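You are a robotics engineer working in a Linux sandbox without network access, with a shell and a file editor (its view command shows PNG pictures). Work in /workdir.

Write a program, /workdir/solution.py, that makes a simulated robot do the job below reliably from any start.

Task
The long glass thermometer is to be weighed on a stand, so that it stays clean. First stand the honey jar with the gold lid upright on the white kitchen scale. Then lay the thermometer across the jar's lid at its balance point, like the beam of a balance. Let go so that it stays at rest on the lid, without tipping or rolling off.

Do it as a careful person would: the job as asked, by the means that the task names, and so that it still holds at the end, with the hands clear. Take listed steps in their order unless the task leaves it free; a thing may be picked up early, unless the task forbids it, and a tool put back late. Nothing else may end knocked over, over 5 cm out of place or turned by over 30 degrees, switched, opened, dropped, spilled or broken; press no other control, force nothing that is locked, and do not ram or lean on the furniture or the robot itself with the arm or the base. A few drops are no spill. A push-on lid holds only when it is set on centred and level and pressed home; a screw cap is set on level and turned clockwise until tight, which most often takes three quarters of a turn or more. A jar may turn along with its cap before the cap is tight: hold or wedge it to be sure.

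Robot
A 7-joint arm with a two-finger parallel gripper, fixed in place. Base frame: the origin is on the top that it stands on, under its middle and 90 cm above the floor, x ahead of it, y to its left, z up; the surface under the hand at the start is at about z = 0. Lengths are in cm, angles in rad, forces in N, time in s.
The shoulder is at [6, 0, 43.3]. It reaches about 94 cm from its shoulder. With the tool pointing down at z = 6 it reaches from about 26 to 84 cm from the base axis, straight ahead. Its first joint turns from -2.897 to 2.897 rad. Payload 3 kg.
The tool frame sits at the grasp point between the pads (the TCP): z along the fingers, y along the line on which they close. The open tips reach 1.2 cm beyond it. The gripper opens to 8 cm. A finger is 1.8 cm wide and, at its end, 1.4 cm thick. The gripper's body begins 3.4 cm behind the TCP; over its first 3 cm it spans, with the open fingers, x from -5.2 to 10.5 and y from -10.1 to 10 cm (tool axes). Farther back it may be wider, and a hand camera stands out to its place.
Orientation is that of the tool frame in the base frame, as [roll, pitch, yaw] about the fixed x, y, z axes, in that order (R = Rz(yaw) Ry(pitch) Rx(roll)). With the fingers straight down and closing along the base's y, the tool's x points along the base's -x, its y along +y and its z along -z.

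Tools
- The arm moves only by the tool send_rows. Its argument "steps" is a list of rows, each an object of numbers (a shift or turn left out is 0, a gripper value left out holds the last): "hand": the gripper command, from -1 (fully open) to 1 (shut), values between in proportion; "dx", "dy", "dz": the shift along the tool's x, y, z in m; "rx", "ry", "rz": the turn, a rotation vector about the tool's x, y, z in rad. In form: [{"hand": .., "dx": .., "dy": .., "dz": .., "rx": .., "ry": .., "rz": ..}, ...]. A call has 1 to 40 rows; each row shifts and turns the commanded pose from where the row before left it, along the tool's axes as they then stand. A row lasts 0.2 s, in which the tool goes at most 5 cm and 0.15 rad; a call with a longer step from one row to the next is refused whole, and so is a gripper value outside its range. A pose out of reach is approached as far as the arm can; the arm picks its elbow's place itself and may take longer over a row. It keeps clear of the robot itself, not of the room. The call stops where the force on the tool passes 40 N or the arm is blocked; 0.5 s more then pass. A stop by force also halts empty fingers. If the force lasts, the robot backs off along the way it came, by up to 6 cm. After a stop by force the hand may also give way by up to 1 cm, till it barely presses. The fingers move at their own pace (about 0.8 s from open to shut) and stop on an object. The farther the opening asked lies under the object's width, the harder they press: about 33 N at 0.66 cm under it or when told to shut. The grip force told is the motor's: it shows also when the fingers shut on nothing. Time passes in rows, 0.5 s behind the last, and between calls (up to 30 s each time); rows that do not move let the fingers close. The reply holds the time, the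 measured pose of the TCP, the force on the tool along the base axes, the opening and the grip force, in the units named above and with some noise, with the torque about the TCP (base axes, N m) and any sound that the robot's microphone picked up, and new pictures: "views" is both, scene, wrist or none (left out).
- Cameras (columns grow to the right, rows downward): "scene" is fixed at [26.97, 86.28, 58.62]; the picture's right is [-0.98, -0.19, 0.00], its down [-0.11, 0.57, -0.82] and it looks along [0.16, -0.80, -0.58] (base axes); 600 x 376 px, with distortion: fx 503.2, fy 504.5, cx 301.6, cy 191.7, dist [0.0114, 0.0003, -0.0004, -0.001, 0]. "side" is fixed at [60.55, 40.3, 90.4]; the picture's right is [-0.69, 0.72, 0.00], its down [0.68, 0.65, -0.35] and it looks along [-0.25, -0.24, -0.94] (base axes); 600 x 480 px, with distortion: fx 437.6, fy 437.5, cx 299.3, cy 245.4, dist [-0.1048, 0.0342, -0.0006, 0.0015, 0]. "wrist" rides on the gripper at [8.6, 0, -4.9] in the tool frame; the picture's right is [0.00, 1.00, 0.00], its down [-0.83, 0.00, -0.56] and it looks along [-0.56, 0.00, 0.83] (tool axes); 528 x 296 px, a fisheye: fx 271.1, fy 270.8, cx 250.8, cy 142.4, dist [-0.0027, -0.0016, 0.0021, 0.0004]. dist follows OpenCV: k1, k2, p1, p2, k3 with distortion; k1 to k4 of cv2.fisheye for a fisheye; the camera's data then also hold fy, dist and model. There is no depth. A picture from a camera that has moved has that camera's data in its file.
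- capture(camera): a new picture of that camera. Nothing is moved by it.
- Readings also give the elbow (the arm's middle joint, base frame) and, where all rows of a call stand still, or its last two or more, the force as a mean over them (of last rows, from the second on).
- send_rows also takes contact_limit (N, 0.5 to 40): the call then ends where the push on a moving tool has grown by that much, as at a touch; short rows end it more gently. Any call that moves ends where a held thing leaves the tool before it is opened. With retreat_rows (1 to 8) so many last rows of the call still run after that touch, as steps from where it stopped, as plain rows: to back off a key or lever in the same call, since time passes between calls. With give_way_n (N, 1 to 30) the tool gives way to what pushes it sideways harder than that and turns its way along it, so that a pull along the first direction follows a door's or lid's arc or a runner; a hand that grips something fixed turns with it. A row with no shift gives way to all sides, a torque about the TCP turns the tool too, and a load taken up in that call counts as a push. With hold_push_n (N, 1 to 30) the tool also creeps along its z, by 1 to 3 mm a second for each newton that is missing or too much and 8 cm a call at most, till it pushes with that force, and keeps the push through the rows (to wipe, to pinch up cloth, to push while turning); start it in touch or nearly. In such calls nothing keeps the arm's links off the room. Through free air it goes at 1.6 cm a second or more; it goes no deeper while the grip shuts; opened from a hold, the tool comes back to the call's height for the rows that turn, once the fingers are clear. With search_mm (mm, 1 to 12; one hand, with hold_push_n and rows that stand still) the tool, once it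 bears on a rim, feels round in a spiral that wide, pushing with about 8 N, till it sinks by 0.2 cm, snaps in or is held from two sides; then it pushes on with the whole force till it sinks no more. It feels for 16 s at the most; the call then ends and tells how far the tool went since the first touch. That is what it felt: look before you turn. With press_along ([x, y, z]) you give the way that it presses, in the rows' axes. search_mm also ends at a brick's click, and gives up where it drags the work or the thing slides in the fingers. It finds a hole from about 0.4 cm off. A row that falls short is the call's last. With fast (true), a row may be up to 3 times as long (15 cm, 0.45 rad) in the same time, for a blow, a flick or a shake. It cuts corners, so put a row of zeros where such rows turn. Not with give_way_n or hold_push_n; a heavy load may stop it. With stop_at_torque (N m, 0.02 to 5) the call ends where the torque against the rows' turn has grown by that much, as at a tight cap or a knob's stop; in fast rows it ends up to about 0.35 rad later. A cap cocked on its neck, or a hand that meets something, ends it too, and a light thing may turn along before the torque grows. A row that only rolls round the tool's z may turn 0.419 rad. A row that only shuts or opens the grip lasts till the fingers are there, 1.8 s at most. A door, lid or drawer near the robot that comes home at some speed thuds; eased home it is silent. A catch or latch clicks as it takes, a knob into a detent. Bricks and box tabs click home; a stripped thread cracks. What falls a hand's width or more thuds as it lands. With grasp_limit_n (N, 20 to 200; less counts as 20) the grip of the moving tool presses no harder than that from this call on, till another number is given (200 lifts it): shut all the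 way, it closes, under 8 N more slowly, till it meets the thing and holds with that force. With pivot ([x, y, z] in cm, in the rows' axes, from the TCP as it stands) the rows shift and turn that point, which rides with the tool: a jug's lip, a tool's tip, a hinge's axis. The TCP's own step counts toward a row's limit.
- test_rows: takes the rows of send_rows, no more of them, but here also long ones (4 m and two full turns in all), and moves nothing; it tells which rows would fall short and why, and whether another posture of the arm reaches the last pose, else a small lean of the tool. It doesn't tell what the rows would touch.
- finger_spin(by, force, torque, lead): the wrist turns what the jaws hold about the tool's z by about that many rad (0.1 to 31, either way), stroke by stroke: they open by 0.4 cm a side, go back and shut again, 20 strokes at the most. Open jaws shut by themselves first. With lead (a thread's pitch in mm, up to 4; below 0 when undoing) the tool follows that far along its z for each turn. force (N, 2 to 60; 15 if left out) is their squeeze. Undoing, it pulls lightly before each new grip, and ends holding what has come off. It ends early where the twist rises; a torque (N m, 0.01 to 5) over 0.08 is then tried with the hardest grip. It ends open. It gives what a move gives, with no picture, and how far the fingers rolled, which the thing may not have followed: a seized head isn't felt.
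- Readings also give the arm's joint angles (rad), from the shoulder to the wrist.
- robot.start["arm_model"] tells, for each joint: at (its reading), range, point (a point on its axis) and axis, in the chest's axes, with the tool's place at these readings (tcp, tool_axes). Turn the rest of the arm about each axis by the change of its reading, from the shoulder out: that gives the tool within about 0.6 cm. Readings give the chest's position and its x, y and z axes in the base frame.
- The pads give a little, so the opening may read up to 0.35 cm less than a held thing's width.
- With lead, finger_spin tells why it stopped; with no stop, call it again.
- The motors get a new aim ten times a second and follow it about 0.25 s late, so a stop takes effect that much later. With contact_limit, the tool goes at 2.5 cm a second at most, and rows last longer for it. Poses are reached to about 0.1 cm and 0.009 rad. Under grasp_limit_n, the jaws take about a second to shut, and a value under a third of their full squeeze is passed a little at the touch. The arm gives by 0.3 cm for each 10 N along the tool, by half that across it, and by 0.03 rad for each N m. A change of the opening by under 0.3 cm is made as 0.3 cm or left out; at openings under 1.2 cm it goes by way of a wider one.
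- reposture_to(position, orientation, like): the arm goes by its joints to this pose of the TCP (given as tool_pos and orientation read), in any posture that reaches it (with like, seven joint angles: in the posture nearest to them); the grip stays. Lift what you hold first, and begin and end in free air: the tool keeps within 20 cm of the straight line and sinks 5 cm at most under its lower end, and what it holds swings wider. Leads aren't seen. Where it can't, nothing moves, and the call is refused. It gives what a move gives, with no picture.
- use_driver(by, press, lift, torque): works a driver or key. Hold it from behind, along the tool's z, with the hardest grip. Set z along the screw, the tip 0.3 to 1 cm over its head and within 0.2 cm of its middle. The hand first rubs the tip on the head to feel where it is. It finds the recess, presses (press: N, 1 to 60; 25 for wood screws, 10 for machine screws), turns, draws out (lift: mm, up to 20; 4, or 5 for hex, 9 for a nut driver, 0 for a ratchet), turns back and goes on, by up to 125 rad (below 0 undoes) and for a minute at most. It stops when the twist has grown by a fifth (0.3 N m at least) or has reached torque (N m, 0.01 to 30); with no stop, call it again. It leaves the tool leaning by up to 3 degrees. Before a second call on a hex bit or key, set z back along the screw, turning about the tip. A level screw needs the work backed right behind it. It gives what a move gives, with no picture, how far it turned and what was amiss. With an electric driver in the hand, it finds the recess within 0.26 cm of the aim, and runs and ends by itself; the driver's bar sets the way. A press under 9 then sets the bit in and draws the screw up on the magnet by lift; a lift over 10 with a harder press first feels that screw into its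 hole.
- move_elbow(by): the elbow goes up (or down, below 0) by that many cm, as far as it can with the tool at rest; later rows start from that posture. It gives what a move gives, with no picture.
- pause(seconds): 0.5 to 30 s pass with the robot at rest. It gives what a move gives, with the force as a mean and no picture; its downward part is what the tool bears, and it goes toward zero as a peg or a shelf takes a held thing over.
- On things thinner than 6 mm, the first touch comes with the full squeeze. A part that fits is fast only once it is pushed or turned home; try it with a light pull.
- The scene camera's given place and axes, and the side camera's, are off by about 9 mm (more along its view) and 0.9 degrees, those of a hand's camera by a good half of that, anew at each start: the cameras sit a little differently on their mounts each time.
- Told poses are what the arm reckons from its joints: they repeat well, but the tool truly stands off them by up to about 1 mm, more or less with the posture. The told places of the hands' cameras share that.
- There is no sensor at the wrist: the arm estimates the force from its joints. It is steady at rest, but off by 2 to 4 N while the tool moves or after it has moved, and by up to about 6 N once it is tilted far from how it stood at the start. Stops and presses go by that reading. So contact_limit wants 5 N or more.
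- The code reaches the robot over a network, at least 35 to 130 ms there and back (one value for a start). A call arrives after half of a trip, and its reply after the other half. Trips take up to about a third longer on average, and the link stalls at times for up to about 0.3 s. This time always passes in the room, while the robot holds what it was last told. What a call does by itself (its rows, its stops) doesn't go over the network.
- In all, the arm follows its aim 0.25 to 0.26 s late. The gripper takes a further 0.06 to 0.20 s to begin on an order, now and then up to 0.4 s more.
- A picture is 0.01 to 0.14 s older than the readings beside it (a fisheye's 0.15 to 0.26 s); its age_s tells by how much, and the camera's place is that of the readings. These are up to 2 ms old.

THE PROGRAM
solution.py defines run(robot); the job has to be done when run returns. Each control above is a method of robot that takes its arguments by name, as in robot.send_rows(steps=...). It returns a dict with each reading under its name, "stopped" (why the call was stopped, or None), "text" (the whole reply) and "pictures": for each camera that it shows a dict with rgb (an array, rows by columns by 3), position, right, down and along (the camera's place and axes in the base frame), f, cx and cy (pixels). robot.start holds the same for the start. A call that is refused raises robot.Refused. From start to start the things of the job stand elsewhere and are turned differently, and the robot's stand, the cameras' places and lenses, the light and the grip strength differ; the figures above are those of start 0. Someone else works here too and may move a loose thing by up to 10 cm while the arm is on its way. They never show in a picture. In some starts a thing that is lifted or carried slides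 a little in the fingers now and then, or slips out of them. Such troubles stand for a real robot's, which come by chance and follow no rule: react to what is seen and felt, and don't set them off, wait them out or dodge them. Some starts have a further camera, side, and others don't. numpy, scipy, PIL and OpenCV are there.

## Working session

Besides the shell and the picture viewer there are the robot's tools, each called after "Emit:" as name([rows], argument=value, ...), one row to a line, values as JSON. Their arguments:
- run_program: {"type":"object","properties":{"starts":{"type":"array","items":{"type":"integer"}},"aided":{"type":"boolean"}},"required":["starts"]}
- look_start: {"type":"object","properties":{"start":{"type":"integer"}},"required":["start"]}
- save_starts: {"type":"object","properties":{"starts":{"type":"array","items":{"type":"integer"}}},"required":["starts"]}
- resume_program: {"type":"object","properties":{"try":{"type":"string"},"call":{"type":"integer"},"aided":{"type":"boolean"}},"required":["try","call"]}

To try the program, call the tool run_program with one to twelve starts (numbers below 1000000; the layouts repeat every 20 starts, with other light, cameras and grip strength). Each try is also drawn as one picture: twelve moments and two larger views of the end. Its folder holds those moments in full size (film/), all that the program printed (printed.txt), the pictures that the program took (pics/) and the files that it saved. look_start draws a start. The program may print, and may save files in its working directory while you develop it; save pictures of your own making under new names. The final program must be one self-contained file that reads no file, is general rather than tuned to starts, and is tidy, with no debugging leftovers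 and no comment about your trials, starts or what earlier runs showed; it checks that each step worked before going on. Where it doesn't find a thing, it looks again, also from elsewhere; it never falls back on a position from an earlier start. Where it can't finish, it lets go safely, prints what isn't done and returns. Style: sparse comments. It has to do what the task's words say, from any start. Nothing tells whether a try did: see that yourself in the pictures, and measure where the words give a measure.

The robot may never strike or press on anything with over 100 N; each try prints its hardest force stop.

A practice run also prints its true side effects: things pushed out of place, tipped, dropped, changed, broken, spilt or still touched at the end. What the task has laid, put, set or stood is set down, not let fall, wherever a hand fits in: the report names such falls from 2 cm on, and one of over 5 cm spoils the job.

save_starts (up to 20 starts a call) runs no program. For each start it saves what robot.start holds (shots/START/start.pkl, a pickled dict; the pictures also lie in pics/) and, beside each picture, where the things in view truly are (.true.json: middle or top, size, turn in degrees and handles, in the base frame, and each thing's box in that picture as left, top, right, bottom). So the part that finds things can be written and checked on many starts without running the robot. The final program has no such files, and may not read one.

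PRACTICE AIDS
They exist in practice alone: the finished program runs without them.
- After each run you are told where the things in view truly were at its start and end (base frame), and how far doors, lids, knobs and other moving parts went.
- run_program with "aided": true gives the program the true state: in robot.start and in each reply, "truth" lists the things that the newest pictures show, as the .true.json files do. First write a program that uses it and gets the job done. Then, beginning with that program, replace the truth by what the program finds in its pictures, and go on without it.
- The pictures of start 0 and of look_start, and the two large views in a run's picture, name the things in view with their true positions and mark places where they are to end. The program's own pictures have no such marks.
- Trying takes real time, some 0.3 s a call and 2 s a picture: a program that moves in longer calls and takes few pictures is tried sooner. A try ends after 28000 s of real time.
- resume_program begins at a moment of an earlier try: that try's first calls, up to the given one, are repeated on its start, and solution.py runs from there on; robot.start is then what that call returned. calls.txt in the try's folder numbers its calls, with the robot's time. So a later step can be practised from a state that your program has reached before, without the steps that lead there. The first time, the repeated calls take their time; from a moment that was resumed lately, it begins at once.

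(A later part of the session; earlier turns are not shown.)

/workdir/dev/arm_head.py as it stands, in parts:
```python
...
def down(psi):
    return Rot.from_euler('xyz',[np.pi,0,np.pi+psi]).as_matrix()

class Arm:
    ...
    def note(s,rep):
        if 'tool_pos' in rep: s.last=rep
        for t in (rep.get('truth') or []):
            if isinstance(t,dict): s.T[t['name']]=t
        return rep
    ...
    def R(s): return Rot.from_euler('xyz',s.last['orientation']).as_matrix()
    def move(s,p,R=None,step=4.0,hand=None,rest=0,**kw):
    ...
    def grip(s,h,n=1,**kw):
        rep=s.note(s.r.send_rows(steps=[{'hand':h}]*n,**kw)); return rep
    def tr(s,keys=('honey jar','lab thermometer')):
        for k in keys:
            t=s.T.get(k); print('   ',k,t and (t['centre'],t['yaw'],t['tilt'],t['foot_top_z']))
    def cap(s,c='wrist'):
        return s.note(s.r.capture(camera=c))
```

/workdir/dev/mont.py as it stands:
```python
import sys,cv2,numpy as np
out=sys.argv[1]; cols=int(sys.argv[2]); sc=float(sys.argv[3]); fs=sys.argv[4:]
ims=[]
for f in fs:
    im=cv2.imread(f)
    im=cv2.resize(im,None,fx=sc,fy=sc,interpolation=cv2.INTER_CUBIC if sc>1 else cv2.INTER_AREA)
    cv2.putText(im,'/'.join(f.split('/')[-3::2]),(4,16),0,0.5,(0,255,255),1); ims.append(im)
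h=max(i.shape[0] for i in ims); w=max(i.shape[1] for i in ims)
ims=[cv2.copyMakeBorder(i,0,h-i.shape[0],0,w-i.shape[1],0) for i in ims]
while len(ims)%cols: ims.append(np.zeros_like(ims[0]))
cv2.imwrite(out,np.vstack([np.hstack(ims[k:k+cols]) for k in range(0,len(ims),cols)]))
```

View /workdir/dev/a.png

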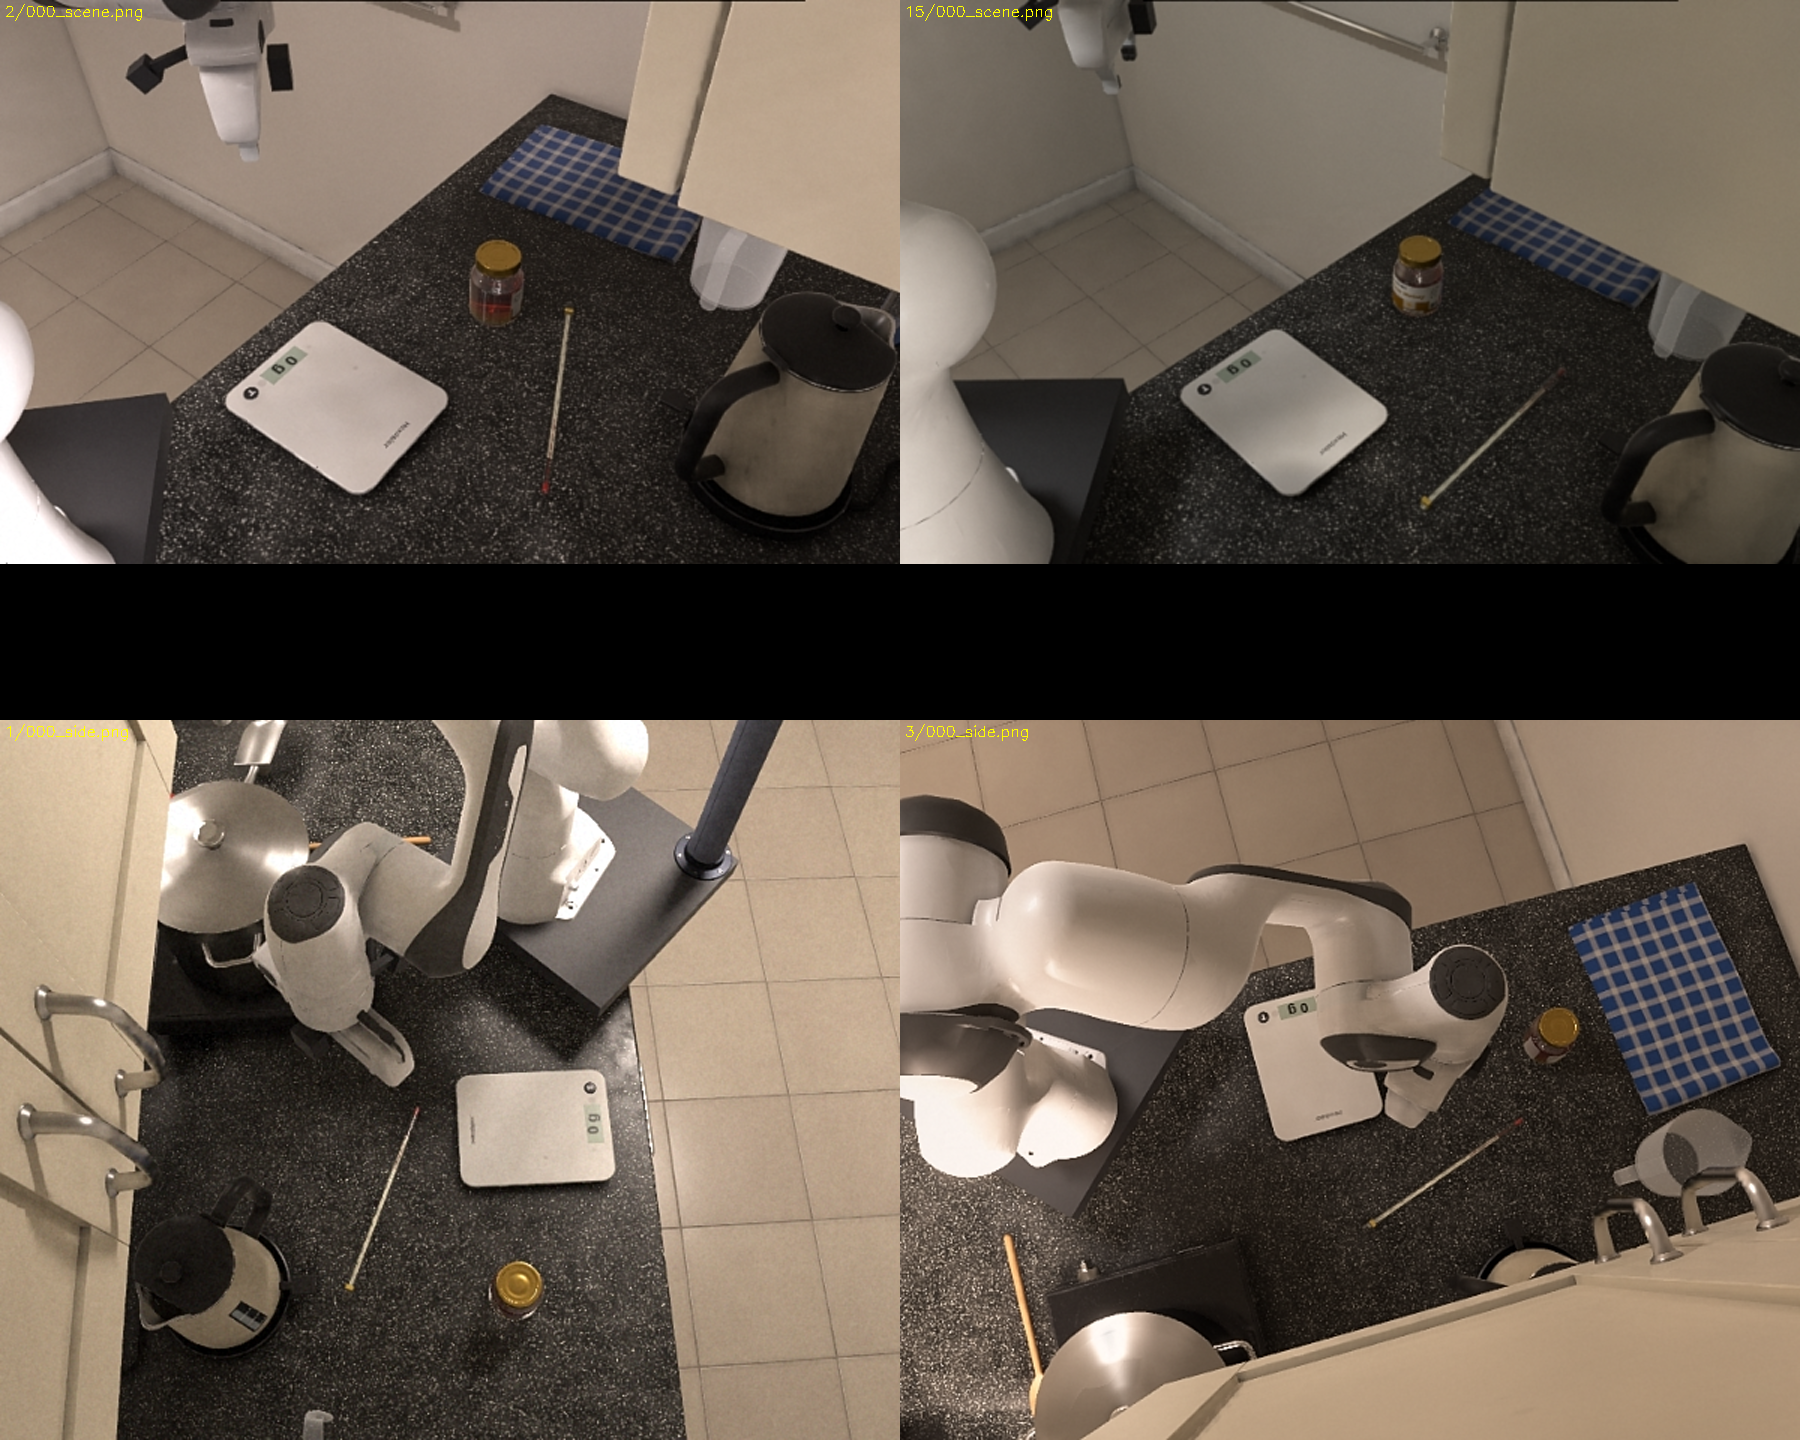

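```bash
cd /workdir; python3 - <<'E'
import pickle,numpy as np
def ray(s,c,x,y):
    p=pickle.load(open(f'shots/{s}/start.pkl','rb'))['pictures'][c]
    import cv2
    K=np.array([[p['f'],0,p['cx']],[0,p['fy'],p['cy']],[0,0,1]])
    a,b=cv2.undistortPoints(np.array([[[x/1.5,y/1.5]]]),K,p['dist'])[0,0]
    d=a*p['right']+b*p['down']+p['along']
    return p['position'],d/np.linalg.norm(d)
M=np.array([[1,1,0],[1,-1,0],[0,0,2**.5]])/2**.5
for r in [ray(2,'scene',619,176),ray(15,'scene',541,157),ray(1,'side',148,1000-720),ray(1,'side',118,1430-720),ray(3,'side',1700-900,1232-720)]:
    o,d=M@r[0],M@r[1]
    print([np.round(o+d*(z-o[2])/d[2],1).tolist() for z in (65,60,55,50,45)])
E
```

```text
[[13.8, 42.5, 65.0], [20.6, 39.9, 60.0], [27.4, 37.3, 55.0], [34.1, 34.7, 50.0], [40.9, 32.1, 45.0]]
[[13.3, 45.2, 65.0], [20.0, 40.1, 60.0], [26.7, 35.0, 55.0], [33.4, 29.9, 50.0], [40.1, 24.8, 45.0]]
[[50.9, 38.9, 65.0], [48.4, 40.8, 60.0], [45.9, 42.6, 55.0], [43.3, 44.5, 50.0], [40.8, 46.3, 45.0]]
[[81.0, 38.6, 65.0], [81.0, 40.4, 60.0], [81.1, 42.2, 55.0], [81.2, 44.0, 50.0], [81.2, 45.9, 45.0]]
[[63.4, 40.8, 65.0], [65.4, 41.2, 60.0], [67.4, 41.7, 55.0], [69.4, 42.1, 50.0], [71.3, 42.5, 45.0]]
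```

```bash
cd /workdir; cat dev/arm_head.py > solution.py; cat >> solution.py <<'E'
import pickle
LOG=[]
TH='lab thermometer'
def shot(a,tag,cam='wrist'):
    rep=a.cap(cam)
    LOG.append(dict(tag=tag,cam=cam,pic=rep['pictures'][cam],T=json.loads(json.dumps(a.T)),p=a.p,R=a.R,gap=a.last['finger_gap']))
def C(a,k): return np.array(a.T[k].get('centre',a.T[k].get('top')))
def unit(t): return np.array([np.cos(t),np.sin(t),0])
def at(c,z): return np.array([c[0],c[1],z])
def job(a):
    mean=(C(a,'lid')+C(a,TH)+C(a,'kitchen scale pan'))/3
    b=np.arctan2(mean[1],mean[0]); P=at(unit(b)*(np.hypot(*mean[:2])-14),32)
    a.move(P,rest=1)
    for d in (-0.9,0.9,0):
        a.move(P,down(b+d),rest=2); shot(a,'survey')
    pan=C(a,'kitchen scale pan'); bs=np.arctan2(pan[1],pan[0])
    a.move(at(pan-8*unit(bs),26),down(bs),rest=2); shot(a,'scale')
    for k in range(5):
        jar=C(a,'lid'); psi=np.arctan2(jar[1],jar[0])
        a.move(at(jar,23),down(psi),hand=-1,rest=2); shot(a,'jar23')
        if np.linalg.norm(C(a,'lid')-jar)>0.4: print('jar moved 23',C(a,'lid')-jar); continue
        a.move(at(jar,13),rest=2); shot(a,'jar13')
        if np.linalg.norm(C(a,'lid')-jar)>0.4: print('jar moved 13',C(a,'lid')-jar); a.move(at(jar,23)); continue
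        a.move(at(jar,9),step=1,contact_limit=8); shot(a,'jar9')
        if np.linalg.norm(C(a,'lid')-jar)>0.4: print('jar moved 9',C(a,'lid')-jar); a.move(at(jar,23)); continue
        a.grip(1,n=2)
        r=a.move(at(jar,12.6),step=0.6,rest=2); shot(a,'jarheld'); print('lid in hand',(C(a,'lid')-a.p).round(2),a.T['lid']['tilt'],r['finger_gap'],r['ft_force'])
        if r['stopped'] or r['finger_gap']<5: print('jar lost'); a.grip(-1); a.move(at(jar,23)); continue
        pan=C(a,'kitchen scale pan')
        r=a.move(at(pan,12.6),step=2,rest=2); shot(a,'overscale'); print('lid in hand',(C(a,'lid')-a.p).round(2),a.T['lid']['tilt'],r['finger_gap'],r['ft_force'])
        if r['stopped'] or r['finger_gap']<5: print('jar lost in carry'); a.tr(); a.grip(-1); a.move(at(a.cp,23)); continue
        if np.linalg.norm(C(a,'kitchen scale pan')-pan)>0.4: print('scale moved'); pan=C(a,'kitchen scale pan'); a.move(at(pan,12.6),step=2)
        a.verbose=False
        a.move(at(pan,10),step=0.3,contact_limit=6)
        a.grip(-1)
        a.move(at(pan,24),rest=2); shot(a,'placed')
        break
    for k in range(6):
        c=C(a,TH); yaw=np.radians(a.T[TH]['yaw']); b=np.arctan2(c[1],c[0]); psi=(yaw-b+np.pi/2)%np.pi-np.pi/2+b
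        g=c+0.7*unit(yaw); ok=True
        for tag,q,kw in (('rod26',at(c-8*unit(psi),26),dict(hand=-1)),('rod18',at(c-9*unit(psi),18),{}),('rod8',at(g,8.5),dict(hand=0.25,contact_limit=6)),('rod1',at(g,1.3),dict(step=0.5,contact_limit=6))):
            r=a.move(q,down(psi),rest=2,**kw); shot(a,tag)
            if np.linalg.norm(C(a,TH)-c)>0.4: print('rod moved',tag,C(a,TH)-c,a.T[TH]['tilt']); ok=False; break
            if r['stopped'] and a.p[2]>2: print('blocked'); return
        if not ok: a.move(at(a.cp,26),rest=2); shot(a,'rodagain'); continue
        def inhand(tag):
            shot(a,tag); t=a.T[TH]; print(tag,(a.R.T@(C(a,TH)-a.p)).round(2),t['tilt'],t['foot_top_z'],a.last['finger_gap'])
        a.grip(1,grasp_limit_n=20); inhand('held1')
        r=a.move(at(g,3),step=0.5,rest=2); inhand('held3')
        if r['finger_gap']>0.5: r=a.move(at(g,16),step=2,rest=2); inhand('held16')
        if r['finger_gap']>0.5:
            lid=C(a,'lid'); r=a.move(at(lid,17),step=2,rest=2); inhand('overlid'); shot(a,'overlid','scene')
        if r['finger_gap']<0.5: print('rod lost'); a.tr(); a.move(at(a.cp,26),hand=-1,rest=2); shot(a,'rodagain'); continue
        if np.linalg.norm(C(a,'lid')-lid)>0.4: print('jar moved on scale'); lid=C(a,'lid')
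        a.move(at(lid,14.2),step=1)
        a.move(at(lid,12.6),step=0.1,contact_limit=5); inhand('touch')
        a.grip(0.6,n=4); inhand('loose')
        a.grip(0,n=4)
        a.move(at(lid,18),step=1,rest=2); shot(a,'up18')
        a.move(at(lid-8*unit(psi),30),step=2,rest=2); shot(a,'up30')
        a.note(a.r.pause(seconds=5)); shot(a,'end'); shot(a,'end','scene'); a.tr((TH,'lid'))
        return
def run(robot):
    a=Arm(robot)
    for c,p in robot.start['pictures'].items(): LOG.append(dict(tag='start',cam=c,pic=p,T=json.loads(json.dumps(a.T)),p=a.p,R=a.R,gap=8))
    try: job(a)
    finally: pickle.dump(LOG,open('log.pkl','wb'))
E
cp solution.py dev/aided_collect.py
```

```text
(no output)
```

Emit:
run_program(starts=[4,5,6,7,8,12], aided=true)

```text
start 4: the program ran to its end; ended at 191 s after 148 calls; force stops 0; side effects: none; picture: runs/007_start4/film.png
truly, at the start (base frame, cm): honey jar middle [56.0, 50.9, 4.8], turned -118.0 degrees; kitchen scale pan top [33.1, 23.5, 1.8], turned -135.0 degrees; lab thermometer middle [55.1, 22.6, 0.6], turned -135.0 degrees; lid middle [56.0, 50.9, 9.3], turned -118.0 degrees; kitchen scale tare button middle [21.8, 26.9, 1.9], slid to -0.0 (shut 0.0, open 0.2); kitchen scale middle [31.8, 24.8, 0.9], turned -135.0 degrees
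truly, at the end (base frame, cm): honey jar middle [56.0, 50.9, 4.8], turned -118.0 degrees; kitchen scale pan top [33.1, 23.5, 1.8], turned -135.0 degrees; lab thermometer middle [55.1, 22.6, 0.6], turned -135.0 degrees; lid middle [56.0, 50.9, 9.3], turned -118.0 degrees; kettle lid middle [77.8, 8.8, 21.5], turned to -0.0 degrees (shut 0.0, open 82.0); kettle switch middle [70.2, 16.9, 3.8], turned to 0.0 degrees (shut 0.0, open 14.0); kitchen scale middle [31.8, 24.8, 0.9], turned -135.0 degrees; kettle middle [75.1, 8.2, 11.4], turned -165.0 degrees; kitchen scale tare button middle [21.8, 26.9, 1.9], slid to -0.0 (shut 0.0, open 0.2); kettle base middle [78.1, 9.0, 1.2], turned -165.0 degrees; stock pot lid middle [38.5, -27.2, 27.9], turned -127.0 degrees
truly, parts that move: kitchen scale tare button slides from 0 (shut) to 2 (open) mm: -0 at the start, -0 to -0 on the way, -0 at the end; kettle switch turns from 0 (shut) to 14 (open) degrees: 0 at the start, 0 to 0 on the way, 0 at the end; narrow top drawer slides from 0 (shut) to 420 (open) mm: 0 at the start, 0 to 0 on the way, 0 at the end; induction plate heat dial turns from 210 (shut) to 0 (open) degrees: 210 at the start, 210 to 210 on the way, 210 at the end; kettle lid turns from 0 (shut) to 82 (open) degrees: -0 at the start, -0 to -0 on the way, -0 at the end
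lid in hand [ 4.96  5.77 -6.93] 0 0.0 [-0.9, 0.9, -0.5]
jar lost
lid in hand [ 4.99  5.82 -6.97] 0 0.0 [0.5, 0.6, -0.2]
jar lost
lid in hand [ 4.94  5.81 -6.98] 0 0.0 [0.2, 0.4, -1.6]
jar lost
lid in hand [ 4.97  5.82 -7.02] 0 0.0 [-0.3, 1.0, 1.3]
jar lost
lid in hand [ 4.96  5.82 -6.98] 0 0.0 [0.8, 1.6, 0.1]
jar lost
held1 [-8.76  0.21  4.37] 0 [0.0, 1.1] 0.0
held3 [-8.79  0.21  6.02] 0 [0.0, 1.1] 0.0
rod lost
    honey jar ([56.0, 50.9, 4.8], -118.0, 0, [0.0, 9.6])
    lab thermometer ([55.1, 22.6, 0.6], -135.0, 0, [0.0, 1.1])
held1 [-8.75  0.18  4.22] 0 [0.0, 1.1] 0.0
held3 [-8.81  0.23  5.9 ] 0 [0.0, 1.1] 0.0
rod lost
    honey jar ([56.0, 50.9, 4.8], -118.0, 0, [0.0, 9.6])
    lab thermometer ([55.1, 22.6, 0.6], -135.0, 0, [0.0, 1.1])
held1 [-8.71  0.24  4.2 ] 0 [0.0, 1.1] 0.0
held3 [-8.74  0.18  5.82] 0 [0.0, 1.1] 0.0
rod lost
    honey jar ([56.0, 50.9, 4.8], -118.0, 0, [0.0, 9.6])
    lab thermometer ([55.1, 22.6, 0.6], -135.0, 0, [0.0, 1.1])
held1 [-8.68  0.22  4.09] 0 [0.0, 1.1] 0.0
held3 [-8.72  0.21  5.75] 0 [0.0, 1.1] 0.0
rod lost
    honey jar ([56.0, 50.9, 4.8], -118.0, 0, [0.0, 9.6])
    lab thermometer ([55.1, 22.6, 0.6], -135.0, 0, [0.0, 1.1])
held1 [-8.63  0.22  4.03] 0 [0.0, 1.1] 0.0
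held3 [-8.66  0.25  5.68] 0 [0.0, 1.1] 0.0
rod lost
    honey jar ([56.0, 50.9, 4.8], -118.0, 0, [0.0, 9.6])
    lab thermometer ([55.1, 22.6, 0.6], -135.0, 0, [0.0, 1.1])
held1 [-8.65  0.23  3.92] 0 [0.0, 1.1] 0.0
held3 [-8.67  0.23  5.63] 0 [0.0, 1.1] 0.0
rod lost
    honey jar ([56.0, 50.9, 4.8], -118.0, 0, [0.0, 9.6])
    lab thermometer ([55.1, 22.6, 0.6], -135.0, 0, [0.0, 1.1])

start 5: the program ran to its end; ended at 93 s after 80 calls; force stops 0; side effects: none; picture: runs/007_start5/film.png
truly, at the start (base frame, cm): honey jar middle [57.2, 43.1, 4.8], turned 171.0 degrees; kitchen scale pan top [33.1, 23.5, 1.8], turned -135.0 degrees; lab thermometer middle [56.4, 25.3, 0.6], turned 29.0 degrees; lid middle [57.2, 43.1, 9.3], turned 171.0 degrees; kitchen scale tare button middle [21.8, 26.9, 1.9], slid to -0.0 (shut 0.0, open 0.2); kitchen scale middle [31.8, 24.7, 0.9], turned -135.0 degrees
truly, at the end (base frame, cm): honey jar middle [57.2, 43.1, 4.8], turned 171.0 degrees; kitchen scale pan top [33.1, 23.5, 1.8], turned -135.0 degrees; lab thermometer middle [56.4, 25.3, 0.6], turned 29.0 degrees; lid middle [57.2, 43.1, 9.3], turned 171.0 degrees; kettle lid middle [77.8, 8.8, 21.5], turned to -0.0 degrees (shut 0.0, open 82.0); kettle switch middle [70.2, 16.8, 3.8], turned to 0.0 degrees (shut 0.0, open 14.0); kettle middle [75.1, 8.1, 11.4], turned -165.0 degrees; kitchen scale middle [31.8, 24.7, 0.9], turned -135.0 degrees; kettle base middle [78.1, 9.0, 1.2], turned -165.0 degrees; measuring jug middle [85.9, 36.4, 7.3], turned -135.0 degrees; kitchen scale tare button middle [21.8, 26.9, 1.9], slid to -0.0 (shut 0.0, open 0.2)
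truly, parts that move: kitchen scale tare button slides from 0 (shut) to 2 (open) mm: -0 at the start, -0 to -0 on the way, -0 at the end; kettle switch turns from 0 (shut) to 14 (open) degrees: 0 at the start, 0 to 0 on the way, 0 at the end; kettle lid turns from 0 (shut) to 82 (open) degrees: -0 at the start, -0 to -0 on the way, -0 at the end; narrow top drawer slides from 0 (shut) to 420 (open) mm: 0 at the start, 0 to 0 on the way, 0 at the end; induction plate heat dial turns from 210 (shut) to 0 (open) degrees: 210 at the start, 210 to 210 on the way, 210 at the end
lid in hand [-0.01  0.35 -6.4 ] 0 0.0 [1.4, 0.1, -1.9]
jar lost
lid in hand [ 0.02  0.28 -6.35] 0 0.0 [2.0, 0.2, -3.4]
jar lost
lid in hand [ 0.   0.3 -6.4] 0 0.0 [2.7, -1.0, -1.0]
jar lost
lid in hand [-0.01  0.36 -6.43] 0 0.0 [3.5, 0.4, -3.6]
jar lost
lid in hand [-0.01  0.34 -6.46] 0 0.0 [2.0, -1.1, -1.4]
jar lost
held1 [0.47 0.19 3.82] 0 [0.0, 1.1] 0.0
held3 [0.45 0.15 5.48] 0 [0.0, 1.1] 0.0
rod lost
    honey jar ([57.2, 43.1, 4.8], 171.0, 0, [0.0, 9.6])
    lab thermometer ([56.4, 25.3, 0.6], 29.0, 0, [0.0, 1.1])
move [57.01 25.64 26.  ] 90.9 [56.76, 25.34, 29.03] [3.142, 0.007, -2.641] F [2.4, -0.7, -1.7] gap 8.01 0.1 stopped in row 8: the arm was blocked (forearm on something 
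move [49.4  21.42 26.  ] 92.6 [55.67, 25.19, 28.79] [3.14, 0.005, -2.634] F [4.5, 0.1, -1.0] gap 8.01 0.1 stopped in row 2: the arm was blocked; the commanded pose is
blocked

start 6: the program ran to its end; ended at 73 s after 54 calls; force stops 0; side effects: none; picture: runs/007_start6/film.png
truly, at the start (base frame, cm): honey jar middle [54.4, 38.3, 4.8], turned -54.0 degrees; kitchen scale pan top [33.1, 23.5, 1.8], turned -135.0 degrees; lab thermometer middle [52.6, 27.3, 0.6], turned 143.0 degrees; lid middle [54.4, 38.3, 9.3], turned -54.0 degrees; kitchen scale tare button middle [21.8, 26.9, 1.9], slid to -0.0 (shut 0.0, open 0.2); kitchen scale middle [31.8, 24.8, 0.9], turned -135.0 degrees
truly, at the end (base frame, cm): honey jar middle [33.0, 23.4, 6.6], turned -54.0 degrees; kitchen scale pan top [33.1, 23.5, 1.8], turned -135.0 degrees; lab thermometer middle [33.6, 23.0, 12.3], turned 143.0 degrees; lid middle [33.0, 23.4, 11.1], turned -54.0 degrees; kitchen scale tare button middle [21.8, 26.9, 1.9], slid to -0.0 (shut 0.0, open 0.2); kitchen scale middle [31.8, 24.8, 0.9], turned -135.0 degrees
truly, parts that move: kitchen scale tare button slides from 0 (shut) to 2 (open) mm: -0 at the start, -0 to -0 on the way, -0 at the end; narrow top drawer slides from 0 (shut) to 420 (open) mm: 0 at the start, 0 to 0 on the way, 0 at the end; induction plate heat dial turns from 210 (shut) to 0 (open) degrees: 210 at the start, 210 to 210 on the way, 210 at the end; kettle switch turns from 0 (shut) to 14 (open) degrees: 0 at the start, 0 to 0 on the way, 0 at the end; kettle lid turns from 0 (shut) to 82 (open) degrees: -0 at the start, -0 to -0 on the way, -0 at the end; narrow middle drawer slides from 0 (shut) to 420 (open)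 mm: 0 at the start, 0 to 0 on the way, 0 at the end
lid in hand [-0.08 -0.02  0.26] 0 5.94 [-0.2, 1.1, -6.3]
lid in hand [-0.06  0.    0.22] 0 5.94 [2.5, 0.5, -5.3]
move [33.1 23.5 10. ] 28.9 [33.06, 23.44, 10.83] [-3.14, 0.002, -2.533] F [0.1, -0.3, -3.2] gap 5.94 30.4 stopped in row 8: the force on the tool changed by as much a
held1 [-0.69 -0.    0.63] 0 [0.0, 1.1] 1.0
held3 [-0.6   0.01  0.71] 0 [1.7, 2.8] 1.0
held16 [-0.61  0.04  0.64] 0 [14.7, 15.8] 1.0
overlid [-0.64 -0.06  0.72] 0 [15.7, 16.8] 1.0
touch [-0.67  0.    0.72] 1 [13.0, 14.4] 1.0
loose [-0.63  0.09  2.12] 9 [11.7, 12.9] 1.59
    lab thermometer ([33.6, 23.0, 12.3], 143.0, 9, [11.7, 12.9])
    lid ([33.0, 23.4, 11.1], -54.0, 0, [10.4, 11.8])

start 7: the program ran to its end; ended at 73 s after 54 calls; force stops 0; side effects: none; picture: runs/007_start7/film.png
truly, at the start (base frame, cm): honey jar middle [65.3, 47.7, 4.8], turned 113.0 degrees; kitchen scale pan top [36.6, 27.0, 1.8], turned -135.0 degrees; lab thermometer middle [56.6, 22.4, 0.6], turned 37.0 degrees; lid middle [65.3, 47.7, 9.3], turned 113.0 degrees; stock pot lid middle [42.1, -23.7, 27.9], turned -127.0 degrees; stock pot middle [42.1, -23.7, 16.1], turned -127.0 degrees; induction plate middle [40.6, -22.3, 3.3], turned -135.0 degrees; induction plate plug middle [77.9, -24.1, 22.0], turned -135.0 degrees; kettle lid middle [81.3, 12.4, 21.5], turned to -0.0 degrees (shut 0.0, open 82.0); induction plate heat dial middle [22.5, -15.4, 3.7], turned to 210.0 degrees (shut 210.0, open 0.0); induction plate cord middle [72.5, -23.7, 5.4]; kettle middle [78.6, 11.7, 11.4], turned -165.0 degrees
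truly, at the end (base frame, cm): honey jar middle [37.0, 26.2, 6.6], turned 113.0 degrees; kitchen scale pan top [36.6, 27.0, 1.8], turned -135.0 degrees; lab thermometer middle [36.4, 25.8, 12.3], turned 37.0 degrees; lid middle [37.0, 26.2, 11.1], turned 113.0 degrees; kitchen scale tare button middle [25.4, 30.5, 1.9], slid to -0.0 (shut 0.0, open 0.2); kitchen scale middle [35.3, 28.3, 0.9], turned -135.0 degrees
truly, parts that move: kettle lid turns from 0 (shut) to 82 (open) degrees: -0 at the start, -0 to -0 on the way, -0 at the end; induction plate heat dial turns from 210 (shut) to 0 (open) degrees: 210 at the start, 210 to 210 on the way, 210 at the end; kitchen scale tare button slides from 0 (shut) to 2 (open) mm: -0 at the start, -0 to -0 on the way, -0 at the end; kettle switch turns from 0 (shut) to 14 (open) degrees: 0 at the start, 0 to 0 on the way, 0 at the end; narrow top drawer slides from 0 (shut) to 420 (open) mm: 0 at the start, 0 to 0 on the way, 0 at the end; narrow middle drawer slides from 0 (shut) to 420 (open) mm: 0 at the start, 0 to 0 on the way, 0 at the end
lid in hand [0.09 0.1  0.13] 0 5.8 [1.9, -0.1, -3.6]
lid in hand [0.06 0.04 0.17] 0 5.8 [1.0, 2.5, -2.9]
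move [36.6 27.  10. ] 28.8 [36.5, 26.81, 10.97] [3.142, -0.002, -2.511] F [0.9, 0.3, -3.8] gap 5.8 32.0 stopped in row 8: the force on the tool changed by as much a
held1 [ 0.48 -0.01  0.63] 0 [0.0, 1.1] 1.0
held3 [0.45 0.03 0.67] 0 [1.6, 2.7] 1.0
held16 [ 0.46 -0.    0.67] 0 [14.6, 15.7] 1.0
overlid [ 0.52 -0.02  0.66] 0 [15.6, 16.7] 1.0
move [37.  26.2 12.6] 59.3 [36.88, 26.07, 12.98] [-3.142, -0.002, -2.501] F [2.3, 0.9, 2.2] gap 1.0 18.7 stopped in row 15: the force on the tool changed by as much 
touch [0.46 0.01 0.68] 0 [11.8, 12.9] 1.0
loose [0.55 0.08 0.68] 9 [11.7, 12.9] 1.6
    lab thermometer ([36.4, 25.8, 12.3], 37.0, 9, [11.7, 12.9])
    lid ([37.0, 26.2, 11.1], 113.0, 0, [10.4, 11.8])

start 8: the program ran to its end; ended at 103 s after 75 calls; force stops 0; side effects: none; picture: runs/007_start8/film.png
truly, at the start (base frame, cm): honey jar middle [48.6, 41.4, 4.8], turned -70.0 degrees; kitchen scale pan top [33.1, 23.5, 1.8], turned -135.0 degrees; lab thermometer middle [61.1, 21.2, 0.6], turned -133.0 degrees; lid middle [48.6, 41.4, 9.3], turned -70.0 degrees; kitchen scale tare button middle [21.8, 26.9, 1.9], slid to -0.0 (shut 0.0, open 0.2); kitchen scale middle [31.8, 24.7, 0.9], turned -135.0 degrees
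truly, at the end (base frame, cm): honey jar middle [33.0, 23.4, 6.6], turned -70.0 degrees; kitchen scale pan top [33.1, 23.5, 1.8], turned -135.0 degrees; lab thermometer middle [33.3, 24.1, 12.3], turned -133.0 degrees; lid middle [33.0, 23.4, 11.1], turned -70.0 degrees; kitchen scale middle [31.8, 24.7, 0.9], turned -135.0 degrees; kitchen scale tare button middle [21.8, 26.9, 1.9], slid to -0.0 (shut 0.0, open 0.2)
truly, parts that move: kitchen scale tare button slides from 0 (shut) to 2 (open) mm: -0 at the start, -0 to -0 on the way, -0 at the end; kettle switch turns from 0 (shut) to 14 (open) degrees: 0 at the start, 0 to 0 on the way, 0 at the end; narrow top drawer slides from 0 (shut) to 420 (open) mm: 0 at the start, 0 to 0 on the way, 0 at the end; induction plate heat dial turns from 210 (shut) to 0 (open) degrees: 210 at the start, 210 to 210 on the way, 210 at the end; kettle lid turns from 0 (shut) to 82 (open) degrees: -0 at the start, -0 to -0 on the way, -0 at the end
move [48.6 41.4 12.6] 22.3 [48.62, 41.32, 12.1] [3.14, -0.002, -2.435] F [0.0, 0.4, -2.3] gap 1.66 0.1 stopped in row 6: the held thing left the tool; the commande
lid in hand [ 0.08  0.08 -2.8 ] 0 1.66 [0.0, 0.4, -2.3]
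jar lost
lid in hand [-0.02  0.07  0.29] 0 5.93 [0.5, -0.7, -7.0]
lid in hand [ 0.03 -0.04  0.29] 0 5.93 [0.8, 1.6, -5.8]
move [33.1 23.5 10. ] 40.0 [33.04, 23.36, 10.81] [3.141, 0.0, -2.433] F [0.2, 0.5, -3.4] gap 5.93 27.4 stopped in row 8: the force on the tool changed by as much a
rod moved rod1 [-3.6 -4.   0. ] 0
move [60.62 20.69 26.  ] 60.3 [60.42, 20.69, 24.84] [3.138, 0.0, -2.323] F [0.3, -0.2, -0.8] gap 3.02 0.1 stopped in row 9: the arm was blocked (forearm on something 
held1 [-0.85  0.    0.66] 0 [0.0, 1.1] 0.99
held3 [-0.86  0.04  0.73] 0 [1.7, 2.8] 0.99
held16 [-0.81  0.03  0.77] 3 [14.6, 15.8] 0.99
overlid [-0.83 -0.05  0.75] 3 [15.7, 16.9] 0.99
move [33.  23.4 12.6] 88.4 [32.83, 23.5, 13.06] [3.135, 0.002, -2.323] F [0.3, -0.1, 0.4] gap 0.99 15.4 stopped in row 15: the force on the tool changed by as much 
touch [-0.83 -0.01  0.76] 3 [11.7, 12.9] 0.99
loose [-0.75  0.07  0.76] 9 [11.7, 12.9] 1.61
    lab thermometer ([33.3, 24.1, 12.3], -133.0, 9, [11.7, 12.9])
    lid ([33.0, 23.4, 11.1], -70.0, 0, [10.4, 11.8])

start 12: the program ran to its end; ended at 76 s after 54 calls; force stops 0; side effects: none; picture: runs/007_start12/film.png
truly, at the start (base frame, cm): honey jar middle [52.5, 47.2, 4.8], turned 137.0 degrees; kitchen scale pan top [36.6, 27.0, 1.8], turned -135.0 degrees; lab thermometer middle [63.1, 19.9, 0.6], turned -133.0 degrees; lid middle [52.5, 47.2, 9.3], turned 137.0 degrees; kitchen scale tare button middle [25.4, 30.5, 1.9], slid to -0.0 (shut 0.0, open 0.2)
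truly, at the end (base frame, cm): honey jar middle [36.4, 27.1, 6.6], turned 137.0 degrees; kitchen scale pan top [36.6, 27.0, 1.8], turned -135.0 degrees; lab thermometer middle [36.8, 27.8, 12.3], turned -133.0 degrees; lid middle [36.4, 27.1, 11.1], turned 137.0 degrees; kitchen scale middle [35.4, 28.3, 0.9], turned -135.0 degrees; kitchen scale tare button middle [25.4, 30.5, 1.9], slid to -0.0 (shut 0.0, open 0.2)
truly, parts that move: kitchen scale tare button slides from 0 (shut) to 2 (open) mm: -0 at the start, -0 to -0 on the way, -0 at the end; narrow top drawer slides from 0 (shut) to 420 (open) mm: 0 at the start, 0 to 0 on the way, 0 at the end; induction plate heat dial turns from 210 (shut) to 0 (open) degrees: 210 at the start, 210 to 210 on the way, 210 at the end; kettle switch turns from 0 (shut) to 14 (open) degrees: 0 at the start, 0 to 0 on the way, 0 at the end; kettle lid turns from 0 (shut) to 82 (open) degrees: -0 at the start, -0 to -0 on the way, -0 at the end
lid in hand [-0.19 -0.04 -1.45] 0 5.81 [-1.1, -0.8, -7.0]
lid in hand [-0.12  0.   -1.47] 0 5.81 [-1.1, 1.7, -4.2]
move [36.6 27.  10. ] 29.1 [36.51, 27.05, 12.57] [3.14, 0.0, -2.409] F [-0.1, 2.1, -3.9] gap 5.81 28.0 stopped in row 2: the force on the tool changed by as much a
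held1 [-0.7   0.13  0.66] 0 [0.0, 1.1] 0.99
held3 [-0.68  0.07  0.73] 0 [1.7, 2.8] 0.99
held16 [-0.71  0.03  0.73] 0 [14.7, 15.8] 0.99
overlid [-0.65  0.02  0.76] 3 [15.6, 16.9] 0.99
move [36.4 27.1 12.6] 61.7 [36.41, 27.2, 13.04] [3.14, -0.002, -2.32] F [-0.5, -0.2, -2.5] gap 0.99 18.8 stopped in row 15: the force on the tool changed by as much 
touch [-0.63  0.05  0.74] 3 [11.7, 12.9] 0.99
loose [-0.71  0.12  0.73] 9 [11.7, 12.9] 1.61
    lab thermometer ([36.8, 27.8, 12.3], -133.0, 9, [11.7, 12.9])
    lid ([36.4, 27.1, 11.1], 137.0, 0, [10.4, 11.8])
```

```bash
cd /workdir; python3 - <<'E'
import pickle,numpy as np
from scipy.spatial.transform import Rotation as Rot
for s in (4,5,6,8):
    L=pickle.load(open(f'runs/007_start{s}/log.pkl','rb'))
    print(s,[(l['tag'],l['p'].round(1).tolist()) for l in L[2:(9 if s!=6 else 30)]])
E
python3 dev/mont.py dev/a.png 2 1.2 runs/007_start5/film/11*.png runs/007_start8/film/0[67]*.png runs/007_start4/film/01*.png; ls runs/007_start8/film
```

```text
4 [('start', [28.9, 34.5, 32.2]), ('survey', [36.5, 24.5, 32.0]), ('survey', [36.4, 24.5, 32.0]), ('survey', [36.5, 24.5, 32.0]), ('scale', [26.5, 18.9, 26.0]), ('jar23', [51.1, 45.4, 23.5]), ('jar13', [51.0, 45.2, 13.6])]
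5 [('start', [9.4, 41.4, 24.3]), ('survey', [37.0, 23.2, 32.0]), ('survey', [37.0, 23.2, 32.0]), ('survey', [37.1, 23.2, 32.0]), ('scale', [26.6, 18.9, 26.0]), ('jar23', [57.3, 43.1, 23.0]), ('jar13', [57.2, 42.9, 13.0])]
6 [('start', [26.5, 38.1, 29.5]), ('survey', [34.9, 22.1, 32.0]), ('survey', [34.9, 22.1, 32.0]), ('survey', [34.9, 22.2, 32.0]), ('scale', [26.6, 18.8, 26.0]), ('jar23', [54.4, 38.2, 23.0]), ('jar13', [54.4, 38.3, 13.0]), ('jar9', [54.4, 38.3, 9.0]), ('jarheld', [54.4, 38.2, 12.6]), ('overscale', [33.1, 23.4, 12.7]), ('placed', [33.0, 23.4, 23.9]), ('rod26', [46.2, 32.1, 26.0]), ('rod18', [45.4, 32.6, 18.0]), ('rod8', [52.0, 27.6, 8.5]), ('rod1', [52.0, 27.6, 1.2]), ('held1', [52.0, 27.6, 1.2]), ('held3', [52.0, 27.6, 2.9]), ('held16', [52.0, 27.6, 15.9]), ('overlid', [33.0, 23.3, 16.9]), ('overlid', [33.0, 23.3, 16.9]), ('touch', [33.1, 23.3, 14.4]), ('loose', [33.1, 23.3, 14.4]), ('up18', [33.2, 23.3, 19.8]), ('up30', [26.9, 28.0, 31.9]), ('end', [26.9, 28.0, 31.9]), ('end', [26.9, 28.0, 31.9])]
8 [('start', [10.2, 47.7, 27.2]), ('survey', [35.6, 21.4, 32.0]), ('survey', [35.6, 21.4, 32.0]), ('survey', [35.6, 21.4, 32.0]), ('scale', [26.6, 18.8, 26.0]), ('jar23', [48.7, 41.3, 22.9]), ('jar13', [48.6, 41.3, 13.0])]
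00_0s.png
01_15s.png
02_21s.png
03_32s.png
04_43s.png
05_53s.png
06_70s.png
07_76s.png
08_84s.png
09_97s.png
10_103s.png
11_103s.png
```

View /workdir/dev/a.png

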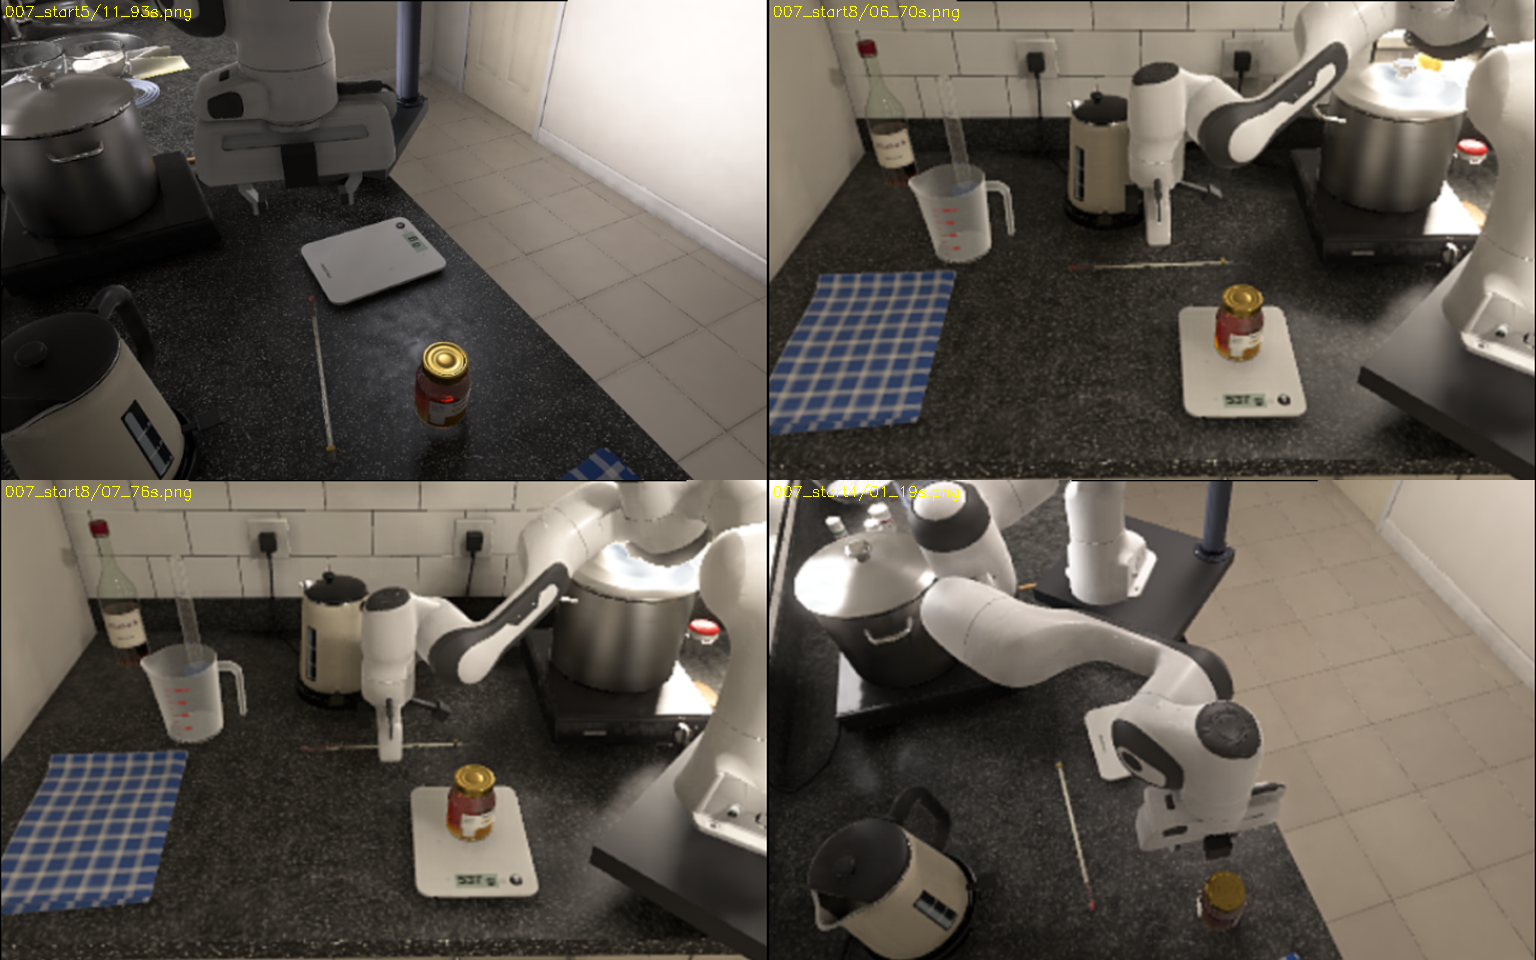

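```bash
cd /workdir; cat dev/arm_head.py > solution.py; cat >> solution.py <<'E'
def unit(t): return np.array([np.cos(t),np.sin(t),0])
def at(c,z): return np.array([c[0],c[1],z])
def J(a,tag):
    l=a.last; e=np.array(l['elbow'])-[6,0,0]; t=a.p-[6,0,0]
    side=(t[0]*e[1]-t[1]*e[0])/np.hypot(*t[:2])
    extra=[x for x in l['text'].split('\n') if x.split(':')[0] not in ('clock','tool_pos','orientation','ft_force','ft_torque','finger_gap','grasp_force','joint angles','elbow','chest position','chest axes','joints allow a turn about the tool\'s z of')]
    print(tag,l['clock'],'err',(a.p-a.cp).round(1),l['joint angles'],'side %.1f'%side,extra)
    if np.linalg.norm(a.p-a.cp)>0.5: a.cp,a.cR=a.p,a.R
def run(robot):
    a=Arm(robot); J(a,'start')
    P=[36.5,23,32]; b=0.56
    a.move(P); J(a,'to survey')
    a.note(robot.move_elbow(by=10)); J(a,'elbow')
    for d in (-0.9,0.9,0):
        a.move(P,down(b+d)); J(a,'turn')
    a.move([26.6,18.8,26],down(0.62)); J(a,'scale')
    a.move([56,48,23],down(0.7)); J(a,'jar')
    a.note(robot.move_elbow(by=10)); J(a,'elbow')
    a.move([56,48,13]); J(a,'jar13')
    a.move([56,48,16]); a.move([33,23.4,13],step=2); J(a,'over scale')
    a.move([33,23.4,10.8],step=0.3,contact_limit=6); J(a,'set')
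    a.move([33,23.4,24]); J(a,'up')
    a.move([46.2,32.1,26],down(-0.65)); J(a,'rod26')
    a.move([52,27.6,16]); J(a,'rod16')
    a.move([33,23.4,17],step=2); J(a,'overlid')
    a.move([33,23.4,14.2],step=1); J(a,'14.2')
    a.move([33,23.4,12.6],step=0.1,contact_limit=5); J(a,'12.6')
    a.move([33,23.4,24]); J(a,'up')
E
```

```text
(no output)
```

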